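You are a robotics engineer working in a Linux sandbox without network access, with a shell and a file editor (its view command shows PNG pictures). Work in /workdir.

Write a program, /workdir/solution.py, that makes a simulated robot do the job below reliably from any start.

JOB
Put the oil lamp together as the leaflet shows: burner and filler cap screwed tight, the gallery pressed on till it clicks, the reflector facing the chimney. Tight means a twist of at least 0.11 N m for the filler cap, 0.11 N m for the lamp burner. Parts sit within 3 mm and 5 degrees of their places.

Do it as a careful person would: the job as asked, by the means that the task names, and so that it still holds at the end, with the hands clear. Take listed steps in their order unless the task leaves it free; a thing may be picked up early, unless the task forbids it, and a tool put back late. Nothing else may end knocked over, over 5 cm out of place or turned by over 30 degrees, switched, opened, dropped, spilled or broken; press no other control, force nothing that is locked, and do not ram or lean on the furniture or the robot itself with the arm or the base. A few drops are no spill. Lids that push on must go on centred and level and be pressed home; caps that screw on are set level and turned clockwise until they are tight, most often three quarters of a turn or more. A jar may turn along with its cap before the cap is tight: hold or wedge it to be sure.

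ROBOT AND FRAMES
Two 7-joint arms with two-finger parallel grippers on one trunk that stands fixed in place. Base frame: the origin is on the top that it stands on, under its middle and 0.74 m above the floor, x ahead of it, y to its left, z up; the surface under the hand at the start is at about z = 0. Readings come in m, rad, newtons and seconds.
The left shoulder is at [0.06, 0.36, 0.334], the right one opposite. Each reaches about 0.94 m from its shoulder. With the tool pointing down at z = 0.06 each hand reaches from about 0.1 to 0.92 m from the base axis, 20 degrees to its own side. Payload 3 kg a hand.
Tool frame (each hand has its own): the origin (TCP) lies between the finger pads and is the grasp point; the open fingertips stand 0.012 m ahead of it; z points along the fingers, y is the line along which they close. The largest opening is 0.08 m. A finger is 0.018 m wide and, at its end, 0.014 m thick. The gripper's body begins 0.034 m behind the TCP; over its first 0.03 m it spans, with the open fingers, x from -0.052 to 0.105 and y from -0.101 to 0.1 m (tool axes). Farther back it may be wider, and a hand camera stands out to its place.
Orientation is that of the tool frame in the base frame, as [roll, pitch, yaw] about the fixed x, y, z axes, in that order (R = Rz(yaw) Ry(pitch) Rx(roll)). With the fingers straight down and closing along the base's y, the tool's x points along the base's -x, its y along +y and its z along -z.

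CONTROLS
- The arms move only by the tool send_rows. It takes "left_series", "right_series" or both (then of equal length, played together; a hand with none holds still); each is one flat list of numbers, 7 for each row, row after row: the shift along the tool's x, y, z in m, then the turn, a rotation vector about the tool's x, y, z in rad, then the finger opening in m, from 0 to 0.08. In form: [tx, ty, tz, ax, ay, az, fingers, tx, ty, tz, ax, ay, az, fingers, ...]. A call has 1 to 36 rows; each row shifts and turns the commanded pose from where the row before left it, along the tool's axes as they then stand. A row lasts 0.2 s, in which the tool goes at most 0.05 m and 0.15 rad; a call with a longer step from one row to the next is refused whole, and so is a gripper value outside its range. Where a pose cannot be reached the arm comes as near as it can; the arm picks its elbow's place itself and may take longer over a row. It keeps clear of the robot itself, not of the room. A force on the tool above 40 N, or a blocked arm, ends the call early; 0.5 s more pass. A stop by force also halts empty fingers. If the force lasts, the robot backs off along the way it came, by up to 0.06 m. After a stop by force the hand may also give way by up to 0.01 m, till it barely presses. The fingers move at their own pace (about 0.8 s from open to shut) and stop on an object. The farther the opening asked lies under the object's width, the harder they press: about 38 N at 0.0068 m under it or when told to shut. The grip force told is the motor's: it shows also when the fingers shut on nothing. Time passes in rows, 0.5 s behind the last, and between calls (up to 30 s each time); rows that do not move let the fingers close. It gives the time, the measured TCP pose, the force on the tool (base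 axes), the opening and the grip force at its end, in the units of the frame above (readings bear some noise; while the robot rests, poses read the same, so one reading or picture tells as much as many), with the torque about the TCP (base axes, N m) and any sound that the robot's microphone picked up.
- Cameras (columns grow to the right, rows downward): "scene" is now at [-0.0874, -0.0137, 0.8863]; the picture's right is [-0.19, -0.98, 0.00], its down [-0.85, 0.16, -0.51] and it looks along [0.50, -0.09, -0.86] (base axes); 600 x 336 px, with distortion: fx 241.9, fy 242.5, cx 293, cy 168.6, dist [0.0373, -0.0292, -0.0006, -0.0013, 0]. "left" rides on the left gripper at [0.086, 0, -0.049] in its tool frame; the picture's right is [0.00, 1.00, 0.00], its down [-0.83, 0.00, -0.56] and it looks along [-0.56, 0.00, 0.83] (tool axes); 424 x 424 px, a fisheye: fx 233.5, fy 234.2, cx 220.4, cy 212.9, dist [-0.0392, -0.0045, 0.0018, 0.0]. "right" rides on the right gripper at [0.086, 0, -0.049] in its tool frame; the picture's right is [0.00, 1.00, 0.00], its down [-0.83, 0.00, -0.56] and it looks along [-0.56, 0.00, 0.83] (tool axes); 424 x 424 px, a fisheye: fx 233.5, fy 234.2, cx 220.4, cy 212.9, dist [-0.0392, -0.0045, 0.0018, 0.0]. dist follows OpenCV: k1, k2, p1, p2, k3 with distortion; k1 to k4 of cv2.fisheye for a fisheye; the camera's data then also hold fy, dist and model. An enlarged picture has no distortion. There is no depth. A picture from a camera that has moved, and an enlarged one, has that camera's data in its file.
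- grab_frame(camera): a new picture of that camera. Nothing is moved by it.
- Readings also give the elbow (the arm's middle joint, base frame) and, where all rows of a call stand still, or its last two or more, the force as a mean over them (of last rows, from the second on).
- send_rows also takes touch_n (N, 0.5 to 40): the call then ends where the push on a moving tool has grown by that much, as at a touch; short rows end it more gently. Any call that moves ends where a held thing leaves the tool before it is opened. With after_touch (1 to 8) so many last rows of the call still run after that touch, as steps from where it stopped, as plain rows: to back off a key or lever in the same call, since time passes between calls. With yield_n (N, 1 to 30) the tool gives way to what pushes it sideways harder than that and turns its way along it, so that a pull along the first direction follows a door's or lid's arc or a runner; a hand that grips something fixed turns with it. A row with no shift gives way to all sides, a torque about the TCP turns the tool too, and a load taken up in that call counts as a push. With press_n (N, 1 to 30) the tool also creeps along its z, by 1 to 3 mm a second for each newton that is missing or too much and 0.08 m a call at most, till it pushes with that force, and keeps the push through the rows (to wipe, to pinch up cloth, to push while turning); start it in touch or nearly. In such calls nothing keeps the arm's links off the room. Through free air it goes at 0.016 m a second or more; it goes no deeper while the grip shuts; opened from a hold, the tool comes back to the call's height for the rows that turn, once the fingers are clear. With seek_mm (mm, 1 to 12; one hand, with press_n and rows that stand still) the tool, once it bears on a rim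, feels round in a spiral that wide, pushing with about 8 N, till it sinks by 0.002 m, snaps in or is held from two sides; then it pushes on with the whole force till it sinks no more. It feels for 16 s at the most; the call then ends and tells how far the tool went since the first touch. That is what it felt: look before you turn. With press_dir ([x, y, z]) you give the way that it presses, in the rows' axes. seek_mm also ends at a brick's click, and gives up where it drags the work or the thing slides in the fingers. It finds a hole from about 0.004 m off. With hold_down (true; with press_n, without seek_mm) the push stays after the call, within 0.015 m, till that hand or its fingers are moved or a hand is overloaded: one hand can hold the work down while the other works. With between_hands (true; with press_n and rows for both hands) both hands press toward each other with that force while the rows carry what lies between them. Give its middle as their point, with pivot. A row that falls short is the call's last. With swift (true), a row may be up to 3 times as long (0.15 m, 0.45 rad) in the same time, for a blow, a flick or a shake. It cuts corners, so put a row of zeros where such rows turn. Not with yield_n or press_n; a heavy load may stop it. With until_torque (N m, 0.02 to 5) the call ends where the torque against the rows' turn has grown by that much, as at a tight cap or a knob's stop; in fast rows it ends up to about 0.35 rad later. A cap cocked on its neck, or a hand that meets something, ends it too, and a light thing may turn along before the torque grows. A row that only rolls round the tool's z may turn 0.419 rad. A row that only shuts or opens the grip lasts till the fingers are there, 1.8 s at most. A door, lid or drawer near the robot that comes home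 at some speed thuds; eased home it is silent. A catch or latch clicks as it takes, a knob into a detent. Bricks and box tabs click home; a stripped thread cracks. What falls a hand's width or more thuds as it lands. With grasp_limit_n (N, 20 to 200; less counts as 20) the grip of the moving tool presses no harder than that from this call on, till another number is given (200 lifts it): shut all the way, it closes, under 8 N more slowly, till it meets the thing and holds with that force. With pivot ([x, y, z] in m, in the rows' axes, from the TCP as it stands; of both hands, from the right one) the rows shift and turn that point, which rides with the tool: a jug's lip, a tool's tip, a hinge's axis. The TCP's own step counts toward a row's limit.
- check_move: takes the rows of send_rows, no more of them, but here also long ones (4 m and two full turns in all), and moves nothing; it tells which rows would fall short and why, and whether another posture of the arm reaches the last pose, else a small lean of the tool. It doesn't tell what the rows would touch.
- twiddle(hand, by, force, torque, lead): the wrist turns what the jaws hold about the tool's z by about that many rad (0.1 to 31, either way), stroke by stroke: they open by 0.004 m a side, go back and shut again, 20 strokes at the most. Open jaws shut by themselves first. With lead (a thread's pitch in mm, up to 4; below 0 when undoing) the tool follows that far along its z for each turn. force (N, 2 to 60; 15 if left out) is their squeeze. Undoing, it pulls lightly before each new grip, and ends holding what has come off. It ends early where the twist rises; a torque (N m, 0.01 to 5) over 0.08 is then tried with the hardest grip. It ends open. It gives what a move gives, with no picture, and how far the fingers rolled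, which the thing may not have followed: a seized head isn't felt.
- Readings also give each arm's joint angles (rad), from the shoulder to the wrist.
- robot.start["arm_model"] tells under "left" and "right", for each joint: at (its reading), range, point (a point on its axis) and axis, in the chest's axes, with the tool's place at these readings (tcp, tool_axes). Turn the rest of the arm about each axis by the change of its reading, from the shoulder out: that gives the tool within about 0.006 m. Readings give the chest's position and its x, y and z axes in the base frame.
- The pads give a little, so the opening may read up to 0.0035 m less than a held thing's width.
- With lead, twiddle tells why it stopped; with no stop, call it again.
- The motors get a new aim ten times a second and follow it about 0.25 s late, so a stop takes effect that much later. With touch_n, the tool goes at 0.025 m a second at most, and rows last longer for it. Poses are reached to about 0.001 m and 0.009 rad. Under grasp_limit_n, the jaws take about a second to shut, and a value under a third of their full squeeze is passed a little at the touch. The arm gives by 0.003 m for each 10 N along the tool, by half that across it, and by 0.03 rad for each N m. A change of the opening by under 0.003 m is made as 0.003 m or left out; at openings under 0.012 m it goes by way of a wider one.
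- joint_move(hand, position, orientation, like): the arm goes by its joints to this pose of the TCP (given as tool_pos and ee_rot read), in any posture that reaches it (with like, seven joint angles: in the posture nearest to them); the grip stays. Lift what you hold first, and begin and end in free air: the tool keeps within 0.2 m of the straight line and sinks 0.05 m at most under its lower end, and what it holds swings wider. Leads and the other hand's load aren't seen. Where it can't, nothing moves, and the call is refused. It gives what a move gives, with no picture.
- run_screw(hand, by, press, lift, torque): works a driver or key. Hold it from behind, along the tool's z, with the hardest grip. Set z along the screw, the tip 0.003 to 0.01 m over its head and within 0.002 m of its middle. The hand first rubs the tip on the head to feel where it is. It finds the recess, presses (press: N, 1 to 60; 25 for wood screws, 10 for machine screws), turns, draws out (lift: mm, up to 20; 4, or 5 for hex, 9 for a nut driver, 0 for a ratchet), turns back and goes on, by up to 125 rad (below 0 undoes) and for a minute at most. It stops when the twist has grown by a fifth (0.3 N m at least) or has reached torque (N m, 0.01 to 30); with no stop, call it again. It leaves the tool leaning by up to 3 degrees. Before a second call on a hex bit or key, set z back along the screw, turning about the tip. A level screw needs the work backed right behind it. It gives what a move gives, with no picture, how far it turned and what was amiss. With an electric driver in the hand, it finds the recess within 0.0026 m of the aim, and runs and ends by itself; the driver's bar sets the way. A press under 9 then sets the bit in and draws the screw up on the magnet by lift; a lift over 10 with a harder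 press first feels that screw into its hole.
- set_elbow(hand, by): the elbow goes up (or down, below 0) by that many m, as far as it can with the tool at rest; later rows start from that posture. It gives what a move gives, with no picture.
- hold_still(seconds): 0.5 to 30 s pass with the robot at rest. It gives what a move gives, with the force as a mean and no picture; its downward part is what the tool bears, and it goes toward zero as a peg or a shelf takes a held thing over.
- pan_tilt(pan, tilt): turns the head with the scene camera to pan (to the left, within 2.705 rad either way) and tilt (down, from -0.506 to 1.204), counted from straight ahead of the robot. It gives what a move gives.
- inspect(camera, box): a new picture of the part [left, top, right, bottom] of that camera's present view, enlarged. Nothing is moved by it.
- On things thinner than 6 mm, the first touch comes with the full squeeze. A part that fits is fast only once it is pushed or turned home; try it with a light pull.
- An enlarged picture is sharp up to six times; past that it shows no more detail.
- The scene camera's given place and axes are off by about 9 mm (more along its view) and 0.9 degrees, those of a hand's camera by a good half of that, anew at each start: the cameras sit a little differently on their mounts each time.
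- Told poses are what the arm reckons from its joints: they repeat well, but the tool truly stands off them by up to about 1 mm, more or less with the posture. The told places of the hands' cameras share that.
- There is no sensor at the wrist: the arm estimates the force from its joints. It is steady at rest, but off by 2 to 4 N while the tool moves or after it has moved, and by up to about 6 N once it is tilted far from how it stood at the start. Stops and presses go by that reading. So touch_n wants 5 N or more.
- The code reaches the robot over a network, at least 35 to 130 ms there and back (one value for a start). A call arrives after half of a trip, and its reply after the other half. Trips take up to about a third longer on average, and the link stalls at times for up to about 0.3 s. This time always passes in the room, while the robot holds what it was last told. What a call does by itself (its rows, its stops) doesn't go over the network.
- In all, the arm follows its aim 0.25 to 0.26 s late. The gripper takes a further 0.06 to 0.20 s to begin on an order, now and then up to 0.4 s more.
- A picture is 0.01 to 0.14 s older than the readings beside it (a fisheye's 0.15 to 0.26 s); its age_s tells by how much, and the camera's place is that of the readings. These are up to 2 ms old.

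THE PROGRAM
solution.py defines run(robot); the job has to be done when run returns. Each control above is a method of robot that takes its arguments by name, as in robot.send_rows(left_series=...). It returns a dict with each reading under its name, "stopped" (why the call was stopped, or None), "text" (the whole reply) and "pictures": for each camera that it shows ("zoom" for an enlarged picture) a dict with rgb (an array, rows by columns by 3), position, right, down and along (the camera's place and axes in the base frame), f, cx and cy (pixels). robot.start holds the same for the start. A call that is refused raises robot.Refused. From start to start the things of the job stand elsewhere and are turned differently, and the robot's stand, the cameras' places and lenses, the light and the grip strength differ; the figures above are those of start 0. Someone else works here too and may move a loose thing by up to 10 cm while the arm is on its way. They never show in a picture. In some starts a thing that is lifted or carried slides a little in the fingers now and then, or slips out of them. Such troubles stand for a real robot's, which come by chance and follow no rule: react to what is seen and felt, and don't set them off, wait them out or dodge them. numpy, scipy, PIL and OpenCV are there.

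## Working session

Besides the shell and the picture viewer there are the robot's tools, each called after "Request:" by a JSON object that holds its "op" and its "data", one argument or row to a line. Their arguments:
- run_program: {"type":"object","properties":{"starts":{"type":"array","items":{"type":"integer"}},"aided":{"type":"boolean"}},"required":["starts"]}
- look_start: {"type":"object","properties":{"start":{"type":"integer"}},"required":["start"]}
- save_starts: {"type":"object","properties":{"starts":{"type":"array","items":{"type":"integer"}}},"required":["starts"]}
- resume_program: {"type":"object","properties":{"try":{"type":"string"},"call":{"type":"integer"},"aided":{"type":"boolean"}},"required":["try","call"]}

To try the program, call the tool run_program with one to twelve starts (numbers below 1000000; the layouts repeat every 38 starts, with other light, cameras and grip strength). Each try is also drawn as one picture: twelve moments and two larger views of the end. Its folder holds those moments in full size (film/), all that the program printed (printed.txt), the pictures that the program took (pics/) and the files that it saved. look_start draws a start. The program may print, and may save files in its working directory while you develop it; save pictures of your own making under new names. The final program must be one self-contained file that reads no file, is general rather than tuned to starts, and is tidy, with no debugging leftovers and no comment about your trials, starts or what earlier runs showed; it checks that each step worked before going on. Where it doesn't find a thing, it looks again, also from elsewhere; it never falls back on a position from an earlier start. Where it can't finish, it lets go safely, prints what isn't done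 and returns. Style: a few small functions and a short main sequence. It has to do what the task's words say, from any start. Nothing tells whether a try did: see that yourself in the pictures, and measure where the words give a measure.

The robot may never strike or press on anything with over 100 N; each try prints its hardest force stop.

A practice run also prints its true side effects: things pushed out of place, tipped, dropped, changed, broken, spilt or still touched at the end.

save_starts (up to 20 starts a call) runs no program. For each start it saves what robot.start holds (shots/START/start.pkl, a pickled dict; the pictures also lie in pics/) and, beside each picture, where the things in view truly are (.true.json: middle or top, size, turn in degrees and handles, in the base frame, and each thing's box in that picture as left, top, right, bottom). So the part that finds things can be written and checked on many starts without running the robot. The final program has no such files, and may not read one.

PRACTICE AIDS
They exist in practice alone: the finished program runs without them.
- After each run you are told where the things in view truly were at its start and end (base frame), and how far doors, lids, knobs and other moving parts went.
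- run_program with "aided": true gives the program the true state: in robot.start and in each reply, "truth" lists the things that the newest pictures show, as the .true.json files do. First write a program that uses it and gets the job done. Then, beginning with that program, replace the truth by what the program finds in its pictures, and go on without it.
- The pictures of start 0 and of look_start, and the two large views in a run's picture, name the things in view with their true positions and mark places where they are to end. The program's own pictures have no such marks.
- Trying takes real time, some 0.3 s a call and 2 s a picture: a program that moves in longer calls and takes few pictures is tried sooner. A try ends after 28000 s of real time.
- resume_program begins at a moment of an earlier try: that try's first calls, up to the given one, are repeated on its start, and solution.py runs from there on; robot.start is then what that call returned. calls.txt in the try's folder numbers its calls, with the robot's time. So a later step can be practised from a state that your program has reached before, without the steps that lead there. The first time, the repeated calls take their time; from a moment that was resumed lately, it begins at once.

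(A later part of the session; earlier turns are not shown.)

```bash
cd /workdir; ls; ls runs | tail -20; wc -l src/*.py
```

```text
alltruth.txt
dev
final_038.py
pics
runs
shots
solution.py
src
src_v1
src_v2
src_v3
src_v4
src_v5
start0
038_start246
038_start247
038_start248
038_start249
038_start250
039_start242
039_start244
039_start247
040_start251
040_start252
040_start253
040_start254
040_start255
040_start256
040_start257
040_start258
040_start259
040_start260
040_start261
040_start262
   84 src/a_head.py
  180 src/b_shapes.py
  205 src/c_fit.py
  119 src/d_arm.py
   55 src/e_parts.py
  127 src/f_robot.py
  186 src/g_cell.py
  241 src/h_look.py
  157 src/i_find.py
  439 src/j_job.py
 1793 total
```

```bash
cd /workdir; grep -v '^$' runs/040_start260/out.txt | head -150 | cut -c1-220
```

```text
  locate ['lamp leaflet', 'oil lamp font', 'slotted block', 'lamp reflector', 'lamp parts rack', 'round wick', 'glass chimney', 'lamp burner', 'chimney gallery', 'filler cap', 'filler sieve', 'flame spreader'] None 2.5
  found filler sieve [463.6  192.07  -0.  ] 1.0 1.48
cal [-1.5   2.69 -5.69  4.12  5.19 -0.04] [364.49 -60.55  -0.01   0.     0.   899.77] [0.88, 0.86, 0.87, 0.83]
cal [-2.74 -6.58 10.92  3.34  4.47  1.55] [363.89 -60.09   0.03   0.     0.   897.73] [0.87, 0.84, 0.83, 0.83]
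  @ 48
filler sieve right cost 0.06 tilt 0.0 0.0 22 22 [ 0.  0. 60.] [ 0.89  0.73  0.06  1.65 -0.05  0.76 -0.6 ] 89.9
  loose [465.68 193.99  -0.06   0.     0.     0.  ] [-0.98  2.79] 0.72 T[465.0, 195.0, 11.0, 0.0]
  grip 20.4
  held 0 ([-1.3, 0.7, -0.4, 6.0], 0.77) ([-1.7, 0.7, -0.2, 5.8], 0.78) ([-1.5, 0.7, -0.3, 19.6], 0.82)
  wide ([-0.0, 0.2, -2.9], 0.83) ([-0.0, 0.2, -3.1], 0.83) 332
  near [ 0.3   0.17 -0.06  2.03] [ 0.17  0.09 -0.24 -1.82] 0.89 473
  held 0 ([-0.3, 0.1, 0.1, 5.8], 0.82) ([-0.4, 0.1, 0.1, 5.5], 0.82) ([-0.3, 0.1, 0.0, 16.6], 0.82)
  @ 73
  aim [0.22 0.34 0.52]
  in 77 [ 0.22  0.34 -1.  ] [-0.4  0.8  4.3] False
  wide ([0.0, -0.0, 2.1], 0.73) ([0.0, 0.0, 2.8], 0.74) 352
  near [ 0.03  0.21 -0.    0.7 ] [ 0.08  0.06 -0.05 -1.07] 0.66 311
  held 0 ([-0.5, 0.1, 0.3, 0.1], 0.85) ([-0.7, 0.1, 0.4, -0.6], 0.86) ([-0.7, 0.1, 0.4, -2.1], 0.85)
  down [0.66 1.19 0.14]
  @ 83
  wide ([-0.4, 0.2, -0.0], 0.8) ([-0.4, 0.1, -1.4], 0.8) 303
  near [ 0.23 -0.08  0.06 -0.96] [ 0.13  0.06 -0.16 -2.05] 0.8 326
  fitted [ 0.12 -0.37 -0.34  6.74 -1.2  -0.  ] 0.86 T[400.0, -14.0, 76.0, 65.0]
  @ 86
filler cap right cost 0.56 tilt 0.3 0.3 22 32 [ 0.  0. 60.] [ 0.97  0.55  0.44  2.15  0.09  0.33 -1.1 ] 132.6
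  ! MOVED 95 filler cap [0.126, 0.237, 0.013] [0.175, 0.286, 0.013] 99.0 96.0
  loose [149.47 264.3   -0.01   0.     0.     0.  ] [16.47 27.43] 0.17 T[175.0, 286.0, 13.0, 0.0]
filler cap: it is not as it was seen
  locate ['filler cap'] [133.   236.88  -0.  ] 143.7
  found filler cap [176.27 285.19  -0.01] 1.0 1.82
  REFUSED left [-0.49 -0.16  0.81  3.03 -2.67 -0.25 -0.85] [176.33 285.19  93.55]
  REFUSED left [-0.49 -0.16  0.81  3.03 -2.67 -0.25 -0.85] [176.33 285.19  93.55]
  REFUSED left [-0.3  -0.32  0.71  3.01 -2.33  0.   -1.01] [278.78 252.41 111.57]
  REFUSED left [-0.3  -0.32  0.71  3.01 -2.33  0.   -1.01] [278.78 252.41 111.57]
  impossible right 1.34 [-0.23  0.18 -0.96] [ 0.  0. 60.] [ 0.99  0.67  0.38  1.89  0.1   0.51 -1.28]
  impossible right 1.38 [-0.21  0.21 -0.96] [ 0.  0. 60.] [ 1.01  0.66  0.37  1.92  0.09  0.45 -1.15]
  impossible right 1.46 [-0.26  0.15 -0.96] [ 0.  0. 60.] [ 0.99  0.68  0.39  1.86  0.1   0.57 -1.41]
  impossible right 1.73 [-0.18  0.23 -0.96] [ 0.  0. 60.] [ 1.03  0.64  0.34  1.95  0.09  0.4  -1.01]
  impossible left 5.02 [-0.26  0.15 -0.96] [ 0.  0. 60.] [ 1.4   0.33 -1.    2.83 -2.63 -0.49 -0.63]
  impossible left 5.04 [-0.27  0.11 -0.96] [ 0.  0. 60.] [ 1.27  0.3  -0.9   2.82 -2.66 -0.49 -0.51]
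  impossible left 5.06 [-0.21  0.21 -0.96] [ 0.  0. 60.] [-0.1   0.29  0.89  2.82  2.66 -0.49  0.49]
  impossible left 5.08 [-0.23  0.18 -0.96] [ 0.  0. 60.] [ 1.5   0.35 -1.05  2.83 -2.63 -0.49 -0.72]
  impossible left 5.2 [-0.29  0.08 -0.96] [ 0.  0. 60.] [ 1.16  0.27 -0.83  2.83 -2.66 -0.48 -0.42]
  impossible left 5.25 [-0.18  0.23 -0.96] [ 0.  0. 60.] [ 0.02  0.27  0.81  2.83  2.66 -0.48  0.4 ]
  impossible left 5.92 [-0.29  0.04 -0.96] [ 0.  0. 60.] [ 1.03  0.25 -0.76  2.83 -2.66 -0.47 -0.33]
  impossible left 10.29 [-0.  0. -1.] [ 0.  0. 60.] [-0.67 -0.11  0.99  3.02 -2.67 -0.2  -0.15]
  impossible left 11.15 [-0.  0. -1.] [ 0.  0. 60.] [-0.67 -0.11  0.99  3.02 -2.67 -0.2  -0.28]
  impossible left 11.86 [-0.  0. -1.] [ 0.  0. 60.] [-0.67 -0.11  0.99  3.02 -2.67 -0.2  -0.41]
  impossible left 12.32 [-0.  0. -1.] [ 0.  0. 60.] [-0.67 -0.11  0.99  3.02 -2.67 -0.2  -0.54]
  impossible left 12.7 [-0.  0. -1.] [ 0.  0. 60.] [-0.67 -0.11  0.99  3.02 -2.67 -0.2  -0.67]
filler cap right cost 1.34 tilt 0.3 0.3 22 32 [ 0.  0. 60.] [ 0.99  0.67  0.38  1.89  0.1   0.51 -1.28] 175.1
  REFUSED right [ 0.99  0.67  0.38  1.89  0.1   0.51 -1.28] [176.97 284.65  86.12]
  REFUSED right [ 0.99  0.67  0.38  1.89  0.1   0.51 -1.28] [176.97 284.65  86.12]
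  REFUSED right [ 0.99  0.67  0.38  1.89  0.1   0.51 -1.28] [176.97 284.65  86.12]
  loose [174.49 286.45   0.02   0.     0.     0.  ] [-1.78  1.25] 0.83 T[175.0, 286.0, 13.0, 0.0]
  grip 54.3
filler cap: the fingers missed it
  locate ['filler cap'] [174.49 286.45   0.  ] 205.0
  found filler cap [176.41 285.83  -0.01] 1.0 1.77
  REFUSED left [-0.49 -0.16  0.8   3.03 -2.67 -0.25 -0.16] [176.47 285.83  93.55]
  REFUSED left [-0.49 -0.16  0.8   3.03 -2.67 -0.25 -0.16] [176.47 285.83  93.55]
  REFUSED left [-0.33 -0.32  0.68  3.01 -2.34  0.01 -0.41] [285.78 265.93 112.15]
  REFUSED left [-0.33 -0.32  0.68  3.01 -2.34  0.01 -0.41] [285.78 265.93 112.15]
  impossible left 5.02 [-0.26  0.15 -0.96] [ 0.  0. 60.] [ 1.4   0.33 -1.    2.83 -2.63 -0.49 -0.63]
  impossible left 5.04 [-0.21  0.21 -0.96] [ 0.  0. 60.] [-0.1   0.29  0.88  2.83  2.66 -0.49  0.48]
  impossible left 5.06 [-0.27  0.11 -0.96] [ 0.  0. 60.] [ 1.27  0.3  -0.9   2.82 -2.66 -0.49 -0.51]
  impossible left 5.08 [-0.23  0.18 -0.96] [ 0.  0. 60.] [ 1.5   0.35 -1.05  2.83 -2.63 -0.49 -0.72]
  impossible left 5.2 [-0.18  0.23 -0.96] [ 0.  0. 60.] [ 0.02  0.27  0.81  2.83  2.66 -0.48  0.39]
  impossible left 5.23 [-0.29  0.08 -0.96] [ 0.  0. 60.] [ 1.16  0.28 -0.84  2.83 -2.66 -0.48 -0.42]
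  impossible right 5.33 [-0.21  0.21 -0.96] [ 0.  0. 60.] [ 1.01  0.66  0.37  1.92  0.09  0.45 -1.15]
  impossible right 5.39 [-0.23  0.18 -0.96] [ 0.  0. 60.] [ 0.99  0.67  0.38  1.89  0.1   0.51 -1.28]
  impossible right 5.39 [-0.18  0.23 -0.96] [ 0.  0. 60.] [ 1.04  0.64  0.34  1.94  0.09  0.4  -1.01]
  impossible right 5.42 [-0.26  0.15 -0.96] [ 0.  0. 60.] [ 0.99  0.68  0.39  1.86  0.1   0.57 -1.41]
  impossible left 6.1 [-0.29  0.04 -0.96] [ 0.  0. 60.] [ 1.03  0.25 -0.76  2.83 -2.66 -0.47 -0.34]
filler cap left cost 5.02 tilt 0.3 0.3 22 32 [ 0.  0. 60.] [ 1.4   0.33 -1.    2.83 -2.63 -0.49 -0.63] 245.4
  REFUSED left [ 1.45 -1.52 -0.58  2.84 -0.37  1.98 -2.31] [177.18 285.38 346.11]
  REFUSED left [ 1.45 -1.52 -0.58  2.84 -0.37  1.98 -2.31] [177.18 285.38 346.11]
  REFUSED left [ 1.45 -1.52 -0.58  2.84 -0.37  1.98 -2.31] [177.18 285.38 346.11]
  REFUSED left [ 1.45 -1.52 -0.58  2.84 -0.37  1.98 -2.31] [177.18 285.38 346.11]
  REFUSED left [ 1.45 -1.52 -0.58  2.84 -0.37  1.98 -2.31] [177.18 285.38 346.11]
  REFUSED left [ 1.4   0.33 -1.    2.83 -2.63 -0.49 -0.63] [177.18 285.38  86.11]
  REFUSED left [ 1.4   0.33 -1.    2.83 -2.63 -0.49 -0.63] [177.18 285.38  86.11]
  REFUSED left [ 1.4   0.33 -1.    2.83 -2.63 -0.49 -0.63] [177.18 285.38  86.11]
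  loose [175.68 285.83  -0.03   0.     0.     0.  ] [-0.73  0.01] 0.79 T[175.0, 286.0, 13.0, 0.0]
  grip 54.0
filler cap: the fingers missed it
  locate ['filler cap'] [175.68 285.83  -0.  ] 269.1
  found filler cap [176.6  285.48  -0.01] 1.0 1.78
  impossible left 5.06 [-0.21  0.21 -0.96] [ 0.  0. 60.] [-0.1   0.29  0.88  2.82  2.66 -0.49  0.48]
  impossible left 5.24 [-0.18  0.23 -0.96] [ 0.  0. 60.] [ 0.02  0.27  0.81  2.83  2.66 -0.48  0.4 ]
  impossible right 5.29 [-0.21  0.21 -0.96] [ 0.  0. 60.] [ 1.01  0.66  0.37  1.92  0.09  0.45 -1.15]
  impossible right 5.34 [-0.23  0.18 -0.96] [ 0.  0. 60.] [ 0.99  0.67  0.38  1.89  0.1   0.51 -1.28]
  impossible right 5.36 [-0.26  0.15 -0.96] [ 0.  0. 60.] [ 0.99  0.68  0.39  1.86  0.1   0.57 -1.41]
  impossible right 5.38 [-0.18  0.23 -0.96] [ 0.  0. 60.] [ 1.03  0.64  0.34  1.94  0.09  0.4  -1.01]
  impossible left 8.75 [-0.29  0.08 -0.96] [ 0.  0. 60.] [ 1.16  0.28 -0.84  2.83 -2.66 -0.48 -0.42]
  impossible left 8.91 [-0.27  0.11 -0.96] [ 0.  0. 60.] [ 1.27  0.3  -0.9   2.82 -2.66 -0.49 -0.51]
  impossible left 9.01 [-0.23  0.18 -0.96] [ 0.  0. 60.] [ 1.5   0.35 -1.05  2.83 -2.63 -0.49 -0.72]
  impossible left 9.03 [-0.26  0.15 -0.96] [ 0.  0. 60.] [ 1.4   0.33 -1.    2.83 -2.63 -0.5  -0.63]
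  impossible left 9.07 [-0.29  0.04 -0.96] [ 0.  0. 60.] [ 1.03  0.25 -0.76  2.83 -2.66 -0.47 -0.33]
filler cap left cost 5.06 tilt 0.3 0.3 22 32 [ 0.  0. 60.] [-0.1   0.29  0.88  2.82  2.66 -0.49  0.48] 293.0
  REFUSED left [-0.1   0.29  0.88  2.82  2.66 -0.49  0.48] [177.23 284.85  86.11]
  REFUSED left [-0.1   0.29  0.88  2.82  2.66 -0.49  0.48] [177.23 284.85  86.11]
  REFUSED left [-0.1   0.29  0.88  2.82  2.66 -0.49  0.48] [177.23 284.85  86.11]
  loose [176.31 285.4   -0.18   0.     0.     0.  ] [-0.3  -0.08] 0.83 T[175.0, 286.0, 13.0, 0.0]
  grip 54.0
filler cap: the fingers missed it
  locate ['filler cap'] [176.31 285.4   -0.  ] 309.6
  found filler cap [176.34 285.45  -0.01] 1.0 1.76
  impossible right 5.3 [-0.21  0.21 -0.96] [ 0.  0. 60.] [ 1.01  0.66  0.37  1.92  0.09  0.45 -1.15]
  impossible right 5.36 [-0.23  0.18 -0.96] [ 0.  0. 60.] [ 0.99  0.67  0.38  1.89  0.1   0.51 -1.28]
  impossible right 5.38 [-0.18  0.23 -0.96] [ 0.  0. 60.] [ 1.04  0.64  0.34  1.95  0.09  0.4  -1.01]
  impossible right 5.39 [-0.26  0.15 -0.96] [ 0.  0. 60.] [ 0.99  0.68  0.39  1.86  0.1   0.57 -1.41]
  impossible left 8.73 [-0.29  0.08 -0.96] [ 0.  0. 60.] [ 1.16  0.28 -0.84  2.83 -2.66 -0.48 -0.42]
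  impossible left 8.89 [-0.27  0.11 -0.96] [ 0.  0. 60.] [ 1.27  0.3  -0.9   2.82 -2.66 -0.49 -0.51]
  impossible left 9.01 [-0.23  0.18 -0.96] [ 0.  0. 60.] [ 1.5   0.35 -1.05  2.83 -2.63 -0.49 -0.72]
  impossible left 9.03 [-0.26  0.15 -0.96] [ 0.  0. 60.] [ 1.4   0.33 -1.    2.83 -2.63 -0.49 -0.63]
  impossible left 9.03 [-0.29  0.04 -0.96] [ 0.  0. 60.] [ 1.03  0.25 -0.76  2.83 -2.66 -0.47 -0.33]
  impossible left 9.05 [-0.21  0.21 -0.96] [ 0.  0. 60.] [-0.1   0.29  0.88  2.83  2.66 -0.49  0.48]
  impossible left 9.12 [-0.18  0.23 -0.96] [ 0.  0. 60.] [ 0.02  0.27  0.81  2.83  2.66 -0.48  0.4 ]
filler cap right cost 5.3 tilt 0.3 0.3 22 32 [ 0.  0. 60.] [ 1.01  0.66  0.37  1.92  0.09  0.45 -1.15] 333.0
  REFUSED right [ 1.01  0.66  0.37  1.92  0.09  0.45 -1.15] [176.97 284.82  86.12]
  REFUSED right [ 1.01  0.66  0.37  1.92  0.09  0.45 -1.15] [176.97 284.82  86.12]
  REFUSED right [ 1.01  0.66  0.37  1.92  0.09  0.45 -1.15] [176.97 284.82  86.12]
  REFUSED right [ 1.01  0.66  0.37  1.92  0.09  0.45 -1.15] [176.97 284.82  86.12]
filler cap: the arm does not get there
  impossible left 8.73 [-0.29  0.08 -0.96] [ 0.  0. 60.] [ 1.16  0.28 -0.84  2.83 -2.66 -0.48 -0.42]
  impossible left 8.89 [-0.27  0.11 -0.96] [ 0.  0. 60.] [ 1.27  0.3  -0.9   2.82 -2.66 -0.49 -0.51]
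  impossible left 9.01 [-0.23  0.18 -0.96] [ 0.  0. 60.] [ 1.5   0.35 -1.05  2.83 -2.63 -0.49 -0.72]
  impossible left 9.03 [-0.26  0.15 -0.96] [ 0.  0. 60.] [ 1.4   0.33 -1.    2.83 -2.63 -0.49 -0.63]
  impossible left 9.03 [-0.29  0.04 -0.96] [ 0.  0. 60.] [ 1.03  0.25 -0.76  2.83 -2.66 -0.47 -0.33]
  impossible left 9.05 [-0.21  0.21 -0.96] [ 0.  0. 60.] [-0.1   0.29  0.88  2.83  2.66 -0.49  0.48]
  impossible left 9.12 [-0.18  0.23 -0.96] [ 0.  0. 60.] [ 0.02  0.27  0.81  2.83  2.66 -0.48  0.4 ]
filler cap left cost 8.73 tilt 0.3 0.3 22 32 [ 0.  0. 60.] [ 1.16  0.28 -0.84  2.83 -2.66 -0.48 -0.42] 364.6
  REFUSED left [ 1.37 -1.53 -0.58  2.86 -0.34  1.94 -2.12] [177.2  285.22 346.12]
  REFUSED left [ 1.37 -1.53 -0.58  2.86 -0.34  1.94 -2.12] [177.2  285.22 346.12]
  REFUSED left [ 1.37 -1.53 -0.58  2.86 -0.34  1.94 -2.12] [177.2  285.22 346.12]
  REFUSED left [ 1.37 -1.53 -0.58  2.86 -0.34  1.94 -2.12] [177.2  285.22 346.12]
  REFUSED left [ 1.37 -1.53 -0.58  2.86 -0.34  1.94 -2.12] [177.2  285.22 346.12]
  REFUSED left [ 1.16  0.28 -0.84  2.83 -2.66 -0.48 -0.42] [177.2  285.22  86.12]
  REFUSED left [ 1.16  0.28 -0.84  2.83 -2.66 -0.48 -0.42] [177.2  285.22  86.12]
  REFUSED left [ 1.16  0.28 -0.84  2.83 -2.66 -0.48 -0.42] [177.2  285.22  86.12]
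  REFUSED left [ 1.16  0.28 -0.84  2.83 -2.66 -0.48 -0.42] [177.2  285.22  86.12]
filler cap: the arm does not get there
  impossible left 9.05 [-0.21  0.21 -0.96] [ 0.  0. 60.] [-0.1   0.29  0.88  2.83  2.66 -0.49  0.48]
  impossible left 9.12 [-0.18  0.23 -0.96] [ 0.  0. 60.] [ 0.02  0.27  0.81  2.83  2.66 -0.48  0.4 ]
filler cap left cost 9.05 tilt 0.3 0.3 22 32 [ 0.  0. 60.] [-0.1   0.29  0.88  2.83  2.66 -0.49  0.48] 381.3
  REFUSED left [-0.1   0.29  0.88  2.83  2.66 -0.49  0.48] [176.97 284.82  86.12]
  REFUSED left [-0.1   0.29  0.88  2.83  2.66 -0.49  0.48] [176.97 284.82  86.12]
  REFUSED left [-0.1   0.29  0.88  2.83  2.66 -0.49  0.48] [176.97 284.82  86.12]
  loose [175.68 285.78  -0.     0.     0.     0.  ] [-0.66  0.33] 0.84 T[175.0, 286.0, 13.0, 0.0]
```

```bash
cd /workdir; cat src/a_head.py src/d_arm.py src/e_parts.py src/f_robot.py
```

```text
"""Put the oil lamp together as its leaflet shows.

Lengths are in millimetres and angles in radians; a pose is a 4 x 4 matrix in the base frame.
Things are found by colour and then measured by fitting the edges of their shapes to pictures.
"""
from contextlib import suppress
from copy import copy
from dataclasses import dataclass, replace
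from functools import cached_property
from itertools import islice, product

import cv2
import numpy as np
from numpy.linalg import inv, norm
from scipy.ndimage import gaussian_filter1d, map_coordinates
from scipy.sparse.csgraph import dijkstra
from scipy.spatial import ConvexHull
from scipy.spatial.distance import cdist
from scipy.spatial.transform import Rotation


class Trouble(Exception):
    """A step did not go as meant."""


# ---------------------------------------------------------------- poses

UP = np.array([0, 0, 1.0])


def pose(shift=(0, 0, 0), turn=(0, 0, 0)):
    """Pose, or stack of poses, from a shift and a rotation vector."""
    shift, turn = np.broadcast_arrays(np.asarray(shift, float), np.asarray(turn, float))
    result = np.tile(np.eye(4), shift.shape[:-1] + (1, 1))
    matrices = Rotation.from_rotvec(turn.reshape(-1, 3).copy()).as_matrix()
    result[..., :3, :3] = matrices.reshape(shift.shape + (3,))
    result[..., :3, 3] = shift
    return result


def spin(axis, angle):
    """Turn about the x, y or z axis."""
    return pose(turn=np.multiply.outer(angle, np.eye(3)["xyz".index(axis)]))


def raised(frame, height):
    return pose(height * UP) @ frame


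def moved(frame, points):
    return points @ frame[..., :3, :3].swapaxes(-1, -2) + frame[..., None, :3, 3]


def nudged(start, pivot, change):
    """`start` after a shift and turn (six numbers) given in the frame `pivot`."""
    return pivot @ pose(change[..., :3], change[..., 3:]) @ inv(pivot) @ start


def rotation_vector(frame):
    return Rotation.from_matrix(frame[:3, :3]).as_rotvec()


def heading(frame):
    return np.arctan2(frame[1, 0], frame[0, 0])


def upright(frame):
    return frame[2, 2] > 0.9


def close(a, b, distance, angle):
    return norm((a - b)[:3, 3]) < distance and norm(rotation_vector(inv(a) @ b)) < angle


def along_polyline(corners, step):
    """Evenly spread points on a polyline, and its direction at each."""
    points, directions = [], []
    for a, b in zip(corners[:-1], corners[1:]):
        count = int(np.ceil(norm(b - a) / step))
        points.append(a + np.outer((np.arange(count) + 0.5) / count, b - a))
        directions.append(np.tile((b - a) / norm(b - a), (count, 1)))
    return np.vstack(points), np.vstack(directions)


# ---------------------------------------------------------------- the arms' geometry

SHOULDER = np.array([60.0, -360.0, 334.0])
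LIMITS = np.array([(-2.86, 2.86), (-1.72, 1.72), (-2.86, 2.86), (0.11, 3.03), (-2.86, 2.86), (-0.57, 3.12),
                   (-3.64, 2.07)])
EASY = np.array([0.4, 0.2, 0, 2.0, 0, 0.9, -0.6])
DOWN = spin("y", np.pi)
CAMERA = pose((86, 0, -48.7)) @ spin("y", -0.5974) @ spin("z", np.pi / 2)


def mirrored(frame, side):
    """The left arm (side 1) is the right one (side -1) in a mirror."""
    mirror = np.diag([1, -side, 1, 1])
    return mirror @ frame @ mirror


def link_frames(joints, side):
    """Frames of the upper arm, the forearm, the wrist and the tool."""
    q = np.moveaxis(joints, -1, 0)
    upper = pose(SHOULDER) @ spin("z", q[0]) @ spin("y", q[1]) @ spin("z", q[2])
    fore = upper @ pose((82.5, 0, 316)) @ spin("y", q[3])
    wrist = fore @ pose((-82.5, 0, 384)) @ spin("z", q[4]) @ spin("y", q[5])
    tool = wrist @ pose((-88, 0, 207)) @ spin("z", q[6])
    return mirrored(np.stack([upper, fore, wrist, tool]), side)


def postures(tool, side):
    """Joint angles that put the tool at this pose, for a range of angles of the last joint."""
    tool = mirrored(tool, side)
    x, y, _ = moved(inv(tool), SHOULDER)[0]
    q7 = (np.linspace(0, 2 * np.pi, 200, endpoint=False) - np.arctan2(y, x) + 4) % (2 * np.pi) - 4
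    q7, branch = (a.ravel() for a in np.meshgrid(q7, (-1, 1)))
    wrist = tool @ spin("z", -q7) @ pose((88, 0, -207))
    reach = wrist[:, :3, 3] - SHOULDER
    upper, fore = np.hypot(82.5, 316), np.hypot(82.5, 384)
    with np.errstate(invalid="ignore"):
        bend = np.arccos(((reach ** 2).sum(1) - upper ** 2 - fore ** 2) / (2 * upper * fore))
        q4 = bend + np.arctan2(82.5, 316) + np.arctan2(82.5, 384)
        a, b = 82.5 * np.cos(q4) - 316 * np.sin(q4) - 82.5, 82.5 * np.sin(q4) + 316 * np.cos(q4) + 384
        x, y, z = np.einsum("nji,nj->in", wrist[:, :3, :3], reach)
        q5 = np.arctan2(-y / a, branch * np.sqrt(1 - (y / a) ** 2))
    q6 = (np.arctan2(a * np.cos(q5), b) - np.arctan2(x, z) + 1) % (2 * np.pi) - 1
    q4, q5, q6, q7, wrist = (v[np.isfinite(q6)] for v in (q4, q5, q6, q7, wrist))
    ball = wrist @ spin("y", -q6) @ spin("z", -q5) @ spin("y", -q4)
    found = np.vstack([np.c_[np.arctan2(s * ball[:, 1, 2], s * ball[:, 0, 2]), s * np.arccos(ball[:, 2, 2].clip(-1, 1)),
                             np.arctan2(s * ball[:, 2, 1], -s * ball[:, 2, 0]), q4, q5, q6, q7] for s in (-1, 1)])
    return found[((found > LIMITS[:, 0]) & (found < LIMITS[:, 1])).all(1)]


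def strain(joints):
    """How awkward a posture is: twisted, or near the joints' limits."""
    room = np.minimum(joints - LIMITS[:, 0], LIMITS[:, 1] - joints)
    return (joints - EASY) ** 2 @ (0.05, 0.02, 0.3, 0.02, 0.3, 0.02, 0.03) + (3 * np.exp(-room / 0.1)).sum(-1)


def nearest_posture(tool, side, like=None):
    """The easiest posture for this pose, near `like` if that is given; None if out of reach."""
    found = postures(tool, side)
    if len(found):
        return found[np.argmin(strain(found) + (0 if like is None else 3 * ((found - like) ** 2).sum(1)))]


# ---------------------------------------------------------------- keeping clear

UPPER, FORE, WRIST, TOOL = range(4)
PALM = (TOOL, (-32, -101, -105), (32, 101, -34), 0)
ARM_BOXES = [
    (UPPER, (0, 0, 230), (82, 0, 316), 70),
    (FORE, (0, -35, 0), (0, 35, 0), 70), (FORE, (-82, 0, 60), (-82, 0, 384), 62),
    (WRIST, (0, -65, 0), (0, 65, 0), 58), (WRIST, (-88, 0, -35), (-88, 0, 60), 52),
    PALM, (TOOL, (-54, -20, -100), (112, 20, -39), 0)]


def finger_boxes(narrow, wide):
    """Rounded boxes (link, low corner, high corner, radius) that hold the fingers between two openings."""
    return [(TOOL, (-x, min(ys), z[0]), (x, max(ys), z[1]), 0)
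            for x, thick, z in ((9, 15, (-8, 12)), (11, 27, (-34, -8))) for sign in (-1, 1)
            for ys in [(sign * narrow / 2, sign * (wide / 2 + thick))]]


def balls(points, radius=0):
    return np.c_[points, np.full(len(points), radius)]


def rod(a, b, radius):
    return balls(np.linspace(a, b, int(norm(np.subtract(a, b)) / 25) + 2), radius)


FIXTURES = np.vstack([
    rod((-65, 0, 0), (23, 0, 0), 46), rod((-65, 0, 55), (23, 0, 55), 46), rod((-10, 0, 90), (-90, 0, 900), 32),
    *[rod((60, y, 0), (60, y, 334), 72) for y in (-360, 360)],
    *[rod((-60, y, 0), (50, y, 0), 100) for y in (-360, 360)]])


def arm_balls(joints, side):
    frames = link_frames(joints, side)
    hand = [(TOOL, (0, -70, -60), (0, 70, -60), 55), (TOOL, (-20, 0, -70), (85, 0, -70), 45),
            (TOOL, (0, -40, -15), (0, 40, -15), 32), (UPPER, (0, 0, 0), (0, 0, 230), 65)]
    shoulder = mirrored(pose(SHOULDER) @ spin("z", joints[0]), side)
    rods = [(frames[link], *rest) for link, *rest in ARM_BOXES[:5] + hand] + [(shoulder, (0, 0, -334), (0, 0, 0), 65)]
    rods += [(shoulder, (0, 0, z), (0, y, 0), 58) for y in (-75, 75) for z in (-130, 130)]
    return np.vstack([rod(*moved(frame, np.array([a, b])), radius) for frame, a, b, radius in rods])


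def gap(frames, boxes, obstacles):
    """Least distance of the boxes from the obstacles (x, y, z, radius), the table and the walls, per posture."""
    gaps = np.full(frames.shape[1], 50.0)
    for link, low, high, radius in boxes:
        frame = frames[link] if np.isscalar(link) else frames[TOOL] @ link
        middle, half = np.add(high, low) / 2, np.subtract(high, low) / 2
        centres, axes = moved(frame, middle[None])[:, 0], frame[:, :3, :3]
        (x, y, z), (dx, dy, dz) = centres.T, (abs(axes) @ half + radius).T
        gaps = np.min([gaps, z - dz, 745 - x - dx, 775 - abs(y) - dy], axis=0)
        posture, near = np.nonzero(cdist(centres, obstacles[:, :3]) < obstacles[:, 3] + norm(half) + radius + 50)
        local = np.einsum("ni,nij->nj", obstacles[near, :3] - centres[posture], axes[posture])
        np.minimum.at(gaps, posture, norm(np.maximum(abs(local) - half, 0), axis=1) - obstacles[near, 3] - radius)
    return gaps


# ---------------------------------------------------------------- the parts

@dataclass(eq=False)
class Part:
    """`seat` is its place on the font, which it nears from `entry` above; it stands up to `rest` higher until it
    is fastened. The fingers, opened by `room` more, take it where it is `width` wide and stay above its height
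    `floor`. With the tool drawn back by `lookout`, its camera sees both the part and the mouth.
    The opening at a good grip, of `squeeze` newtons at most, is within `slack` of the width."""
    name: str
    shape: Shape
    seat: np.ndarray
    entry: float
    width: float
    floor: float
    fastening: str = ""
    rest: float = 0
    lookout: float = 35
    room: float = 22
    slack: float = 3.5
    squeeze: float = 30

    def grips(self):
        """Poses of the tool in the part's frame, each with what speaks against it; the plainest first.

        The tool may lean about the line between the pads, and take a thin part with its very tips."""
        if self.shape is REFLECTOR:
            leans = [(-0.9, 0), (-1.05, 0), (-0.75, 0.2), (-1.2, 0.8), (0.9, 4), (0.75, 4), (1.05, 4.8), (1.2, 5.8)]
            return [(penalty, DISC @ spin("z", flip) @ spin("y", lean) @ pose((0, 0, 41)) @ DOWN)
                    for lean, penalty in leans for flip in (0, np.pi)]
        found = [(1.2 * (lean > 0) + 4.2 * lean + (9 - depth) / 4,
                  raised(spin("y", sign * lean), self.floor + depth * np.cos(lean) + 9 * np.sin(lean))
                  @ pose((0, 0, 12 - depth)) @ DOWN)
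                 for lean in (0, 0.3, 0.6, 0.8, 0.95, 1.1, 1.25, 1.4, 1.57)
                 for sign in ((-1, 1) if lean else (1,)) for depth in ((9, 5) if lean > 0.7 else (9,))]
        return sorted(found, key=lambda grip: grip[0])

    def turns(self):
        """The turns about its axis that leave it looking the same."""
        return spin("z", np.zeros(1) if self.shape is REFLECTOR else np.arange(48) * np.pi / 24)


SMALL = (SIEVE, CAP, BURNER, SPREADER)
ROUND = (*SMALL, WICK, GALLERY, CHIMNEY)
HOLDERS = {REFLECTOR: (BLOCK, pose((0, 0, 4))), WICK: (RACK, pose((-70, 0, 4)))}
PARTS = [
    Part("filler sieve", SIEVE, raised(NECK, 64.6), 13, 22, 14),
    Part("filler cap", CAP, raised(NECK, 65.6), 21, 32, 12, "screw", 6),
    Part("wick", WICK, pose((0, 0, 30)), 82, 19, 64),
    Part("burner", BURNER, pose((0, 0, 62.6)), 50, 32, 30, "screw", 6.5),
    Part("flame spreader", SPREADER, pose((0, 0, 98)), 14, 18, 15.5),
    Part("gallery", GALLERY, pose((0, 0, 88.6)), 38, 58, 2.5, "click", 1, squeeze=200),
    Part("chimney", CHIMNEY, pose((0, 0, 93.6)), 33, 42, 126),
    Part("reflector", REFLECTOR, raised(SLOT, 18), 34, 4.4, 0, rest=6, lookout=12, slack=2.4, squeeze=200)]


# ---------------------------------------------------------------- driving an arm

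class Arm:
    """One arm with its gripper and camera.

    `grip` is the pose of the `held` part in the tool's frame, and `origin` the place that it was taken from.
    Where a part slips out is noted in `lost`."""

    def __init__(self, robot, name, side, lost):
        self.robot, self.name, self.side, self.lost = robot, name, side, lost
        self.lens = robot.start["pictures"][name]
        self.correction = np.eye(4)
        self.held = self.grip = self.origin = None
        self.opening, self.heard, self.failures = 80, "", []
        self.bias, self.looks = np.zeros(3), 0
        self.read(robot.start)

    def read(self, reply):
        position, angles, self.joints, width = (
            np.array(reply[f"{self.name}_{key}"]) for key in ("tool_pos", "ee_rot", "joint angles", "width"))
        self.force, self.torque = np.array(reply[self.name + '_wrist_force']), np.array(reply[self.name + '_ft_torque'])  # DBG
        self.told = 1000 * position
        self.tool = pose(self.told + self.bias, Rotation.from_euler("xyz", angles).as_rotvec())
        self.width, self.stopped, self.settled = 1000 * width, reply.get("stopped"), False
        self.heard += str(reply.get("heard") or "")
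        note(self, reply)  # DBG
        if self.held is not None and self.width < self.held.width / 2:
            place = self.tool @ self.grip
            self.lost[self.held.shape], self.held = raised(place, -place[2, 3]), None
            raise Trouble("it has slipped from the fingers")

    def boxes(self):
        """The arm, its fingers and what they hold, as rounded boxes."""
        load = [] if self.held is None else [(self.grip, *corners, 0) for corners in self.held.shape.bounds]
        return ARM_BOXES + finger_boxes(self.width, self.width) + load

    def doubt(self, joints):
        """What speaks against postures because the arm failed to reach ones like them."""
        return sum(4 * np.exp(-((joints - failed) ** 2).sum(-1)) for failed in self.failures)

    def series(self, poses):
        """Rows that lead to each pose in turn from where the tool stands."""
        steps = [inv(a) @ b for a, b in zip([self.tool, *poses], poses)]
        rows = [(*step[:3, 3] / 1000, *rotation_vector(step), self.opening / 1000) for step in steps]
        return {f"{self.name}_series": np.ravel(rows).tolist()}

    def reaches(self, goal):
        return "no clear posture" not in self.robot.check_move(**self.series([goal]))["text"]

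    def follow(self, poses, **options):
        """Go through the poses. True if the tool came to the last one without being stopped."""
        self.read(self.robot.send_rows(**self.series(poses), **options))
        arrived = not self.stopped and "press_n" not in options and close(self.tool, poses[-1], 3, 0.03)
        if arrived:
            self.tool = poses[-1]
        return arrived

    def glide(self, goal, step=25, **options):
        """Go straight to a nearby pose."""
        shift, turn = goal[:3, 3] - self.tool[:3, 3], rotation_vector(inv(self.tool) @ goal)
        shares = np.linspace(0, 1, min(int(max(norm(shift) / step, norm(turn) / 0.12)), 35) + 2)[1:, None]
        return self.follow(pose(shares * shift) @ self.tool @ pose(turn=shares * turn), **options)

    def rise_to(self, level, step=12):
        self.glide(raised(self.tool, max(1, level - self.tool[2, 3])), step)

    def swing(self, goal, halvings=4):
        """Go to a posture by the joints, in shorter stages where the robot declines a long one."""
        path = link_frames(np.linspace(self.joints, goal, 9), self.side)[TOOL]
        tips, tool, done = path[:, :3, 3], path[-1], False
        bulge = norm(tips - np.linspace(tips[0], tips[-1], 9), axis=1).max()
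        if bulge < 130 and tips[:, 2].min() > tips[[0, -1], 2].min() - 30:
            with suppress(self.robot.Refused):
                self.read(self.robot.joint_move(
                    hand=self.name, position=(tool[:3, 3] / 1000).tolist(), like=goal.tolist(),
                    orientation=Rotation.from_matrix(tool[:3, :3]).as_euler("xyz").tolist()))
                done = True
            if not done: print('  REFUSED', self.name, goal, tool[:3, 3])  # DBG
        if not done and halvings and abs(goal - self.joints).max() > 0.3:
            self.swing((self.joints + goal) / 2, halvings - 1)
            self.swing(goal, halvings - 1)
        elif not done:
            self.glide(tool)
        if self.stopped or not close(self.tool, tool, 8, 0.15):
            self.failures.append(goal)
            raise Trouble(self.stopped or "the arm does not get there")

    def roll(self, angle, **options):
        """Turn about the tool's own axis."""
        self.follow(self.tool @ spin("z", np.linspace(0, angle, int(abs(angle) / 0.4) + 2)[1:]), **options)

    def press_down(self, force, rows, **options):
        self.follow([self.tool] * rows, press_n=force, press_dir=(-self.tool[2, :3]).tolist(), **options)

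    def set_fingers(self, opening, **options):
        self.opening = min(opening, 80)
        self.follow([self.tool], **options)

    def let_go(self):
        self.held, width = None, self.held.width
        self.set_fingers(width + 8)

    def window(self, points, margin):
        """The square of the fisheye picture that holds these points and a margin around them."""
        local = moved(inv(self.tool @ CAMERA @ self.correction), np.atleast_2d(points))
        focal, (k1, k2, *_), limit = self.lens["f"], self.lens["dist"], len(self.lens["rgb"])
        aside = norm(local[:, :2], axis=1) + 1e-9
        angle = np.arctan2(aside, local[:, 2])
        scale = focal * angle * (1 + k1 * angle ** 2 + k2 * angle ** 4)
        pixels = local[:, :2] * (scale / aside)[:, None] + (self.lens["cx"], self.lens["cy"])
        half = np.clip(np.ptp(pixels, axis=0).max() / 2 + margin * focal / norm(local, axis=1).mean(), 32, limit / 2)
        middle = np.clip((pixels.min(0) + pixels.max(0)) / 2, half, limit - half)
        return np.r_[middle - half, middle + half].round().astype(int).tolist()

    def look(self, points, margin, screens=()):
        """An enlarged view of these points and a margin around them."""
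        if not self.settled:
            self.read(self.robot.hold_still(seconds=0.5))
        picture = self.robot.inspect(camera=self.name, box=self.window(points, margin))["pictures"]["zoom"]
        self.tool, self.settled, self.looks = camera_pose(picture) @ inv(CAMERA), True, self.looks + 1
        self.bias += (self.tool[:3, 3] - self.told - self.bias) / self.looks
        fingers = finger_boxes(self.width, self.width)
        hand = Shape(*[box(*zip(low, high), "robot") for _, low, high, _ in [PALM, *fingers]])
        load = [] if self.held is None else [(self.held.shape, self.tool @ self.grip)]
        return view_of(picture, self.correction, [*screens, *load, (hand, self.tool)])
```

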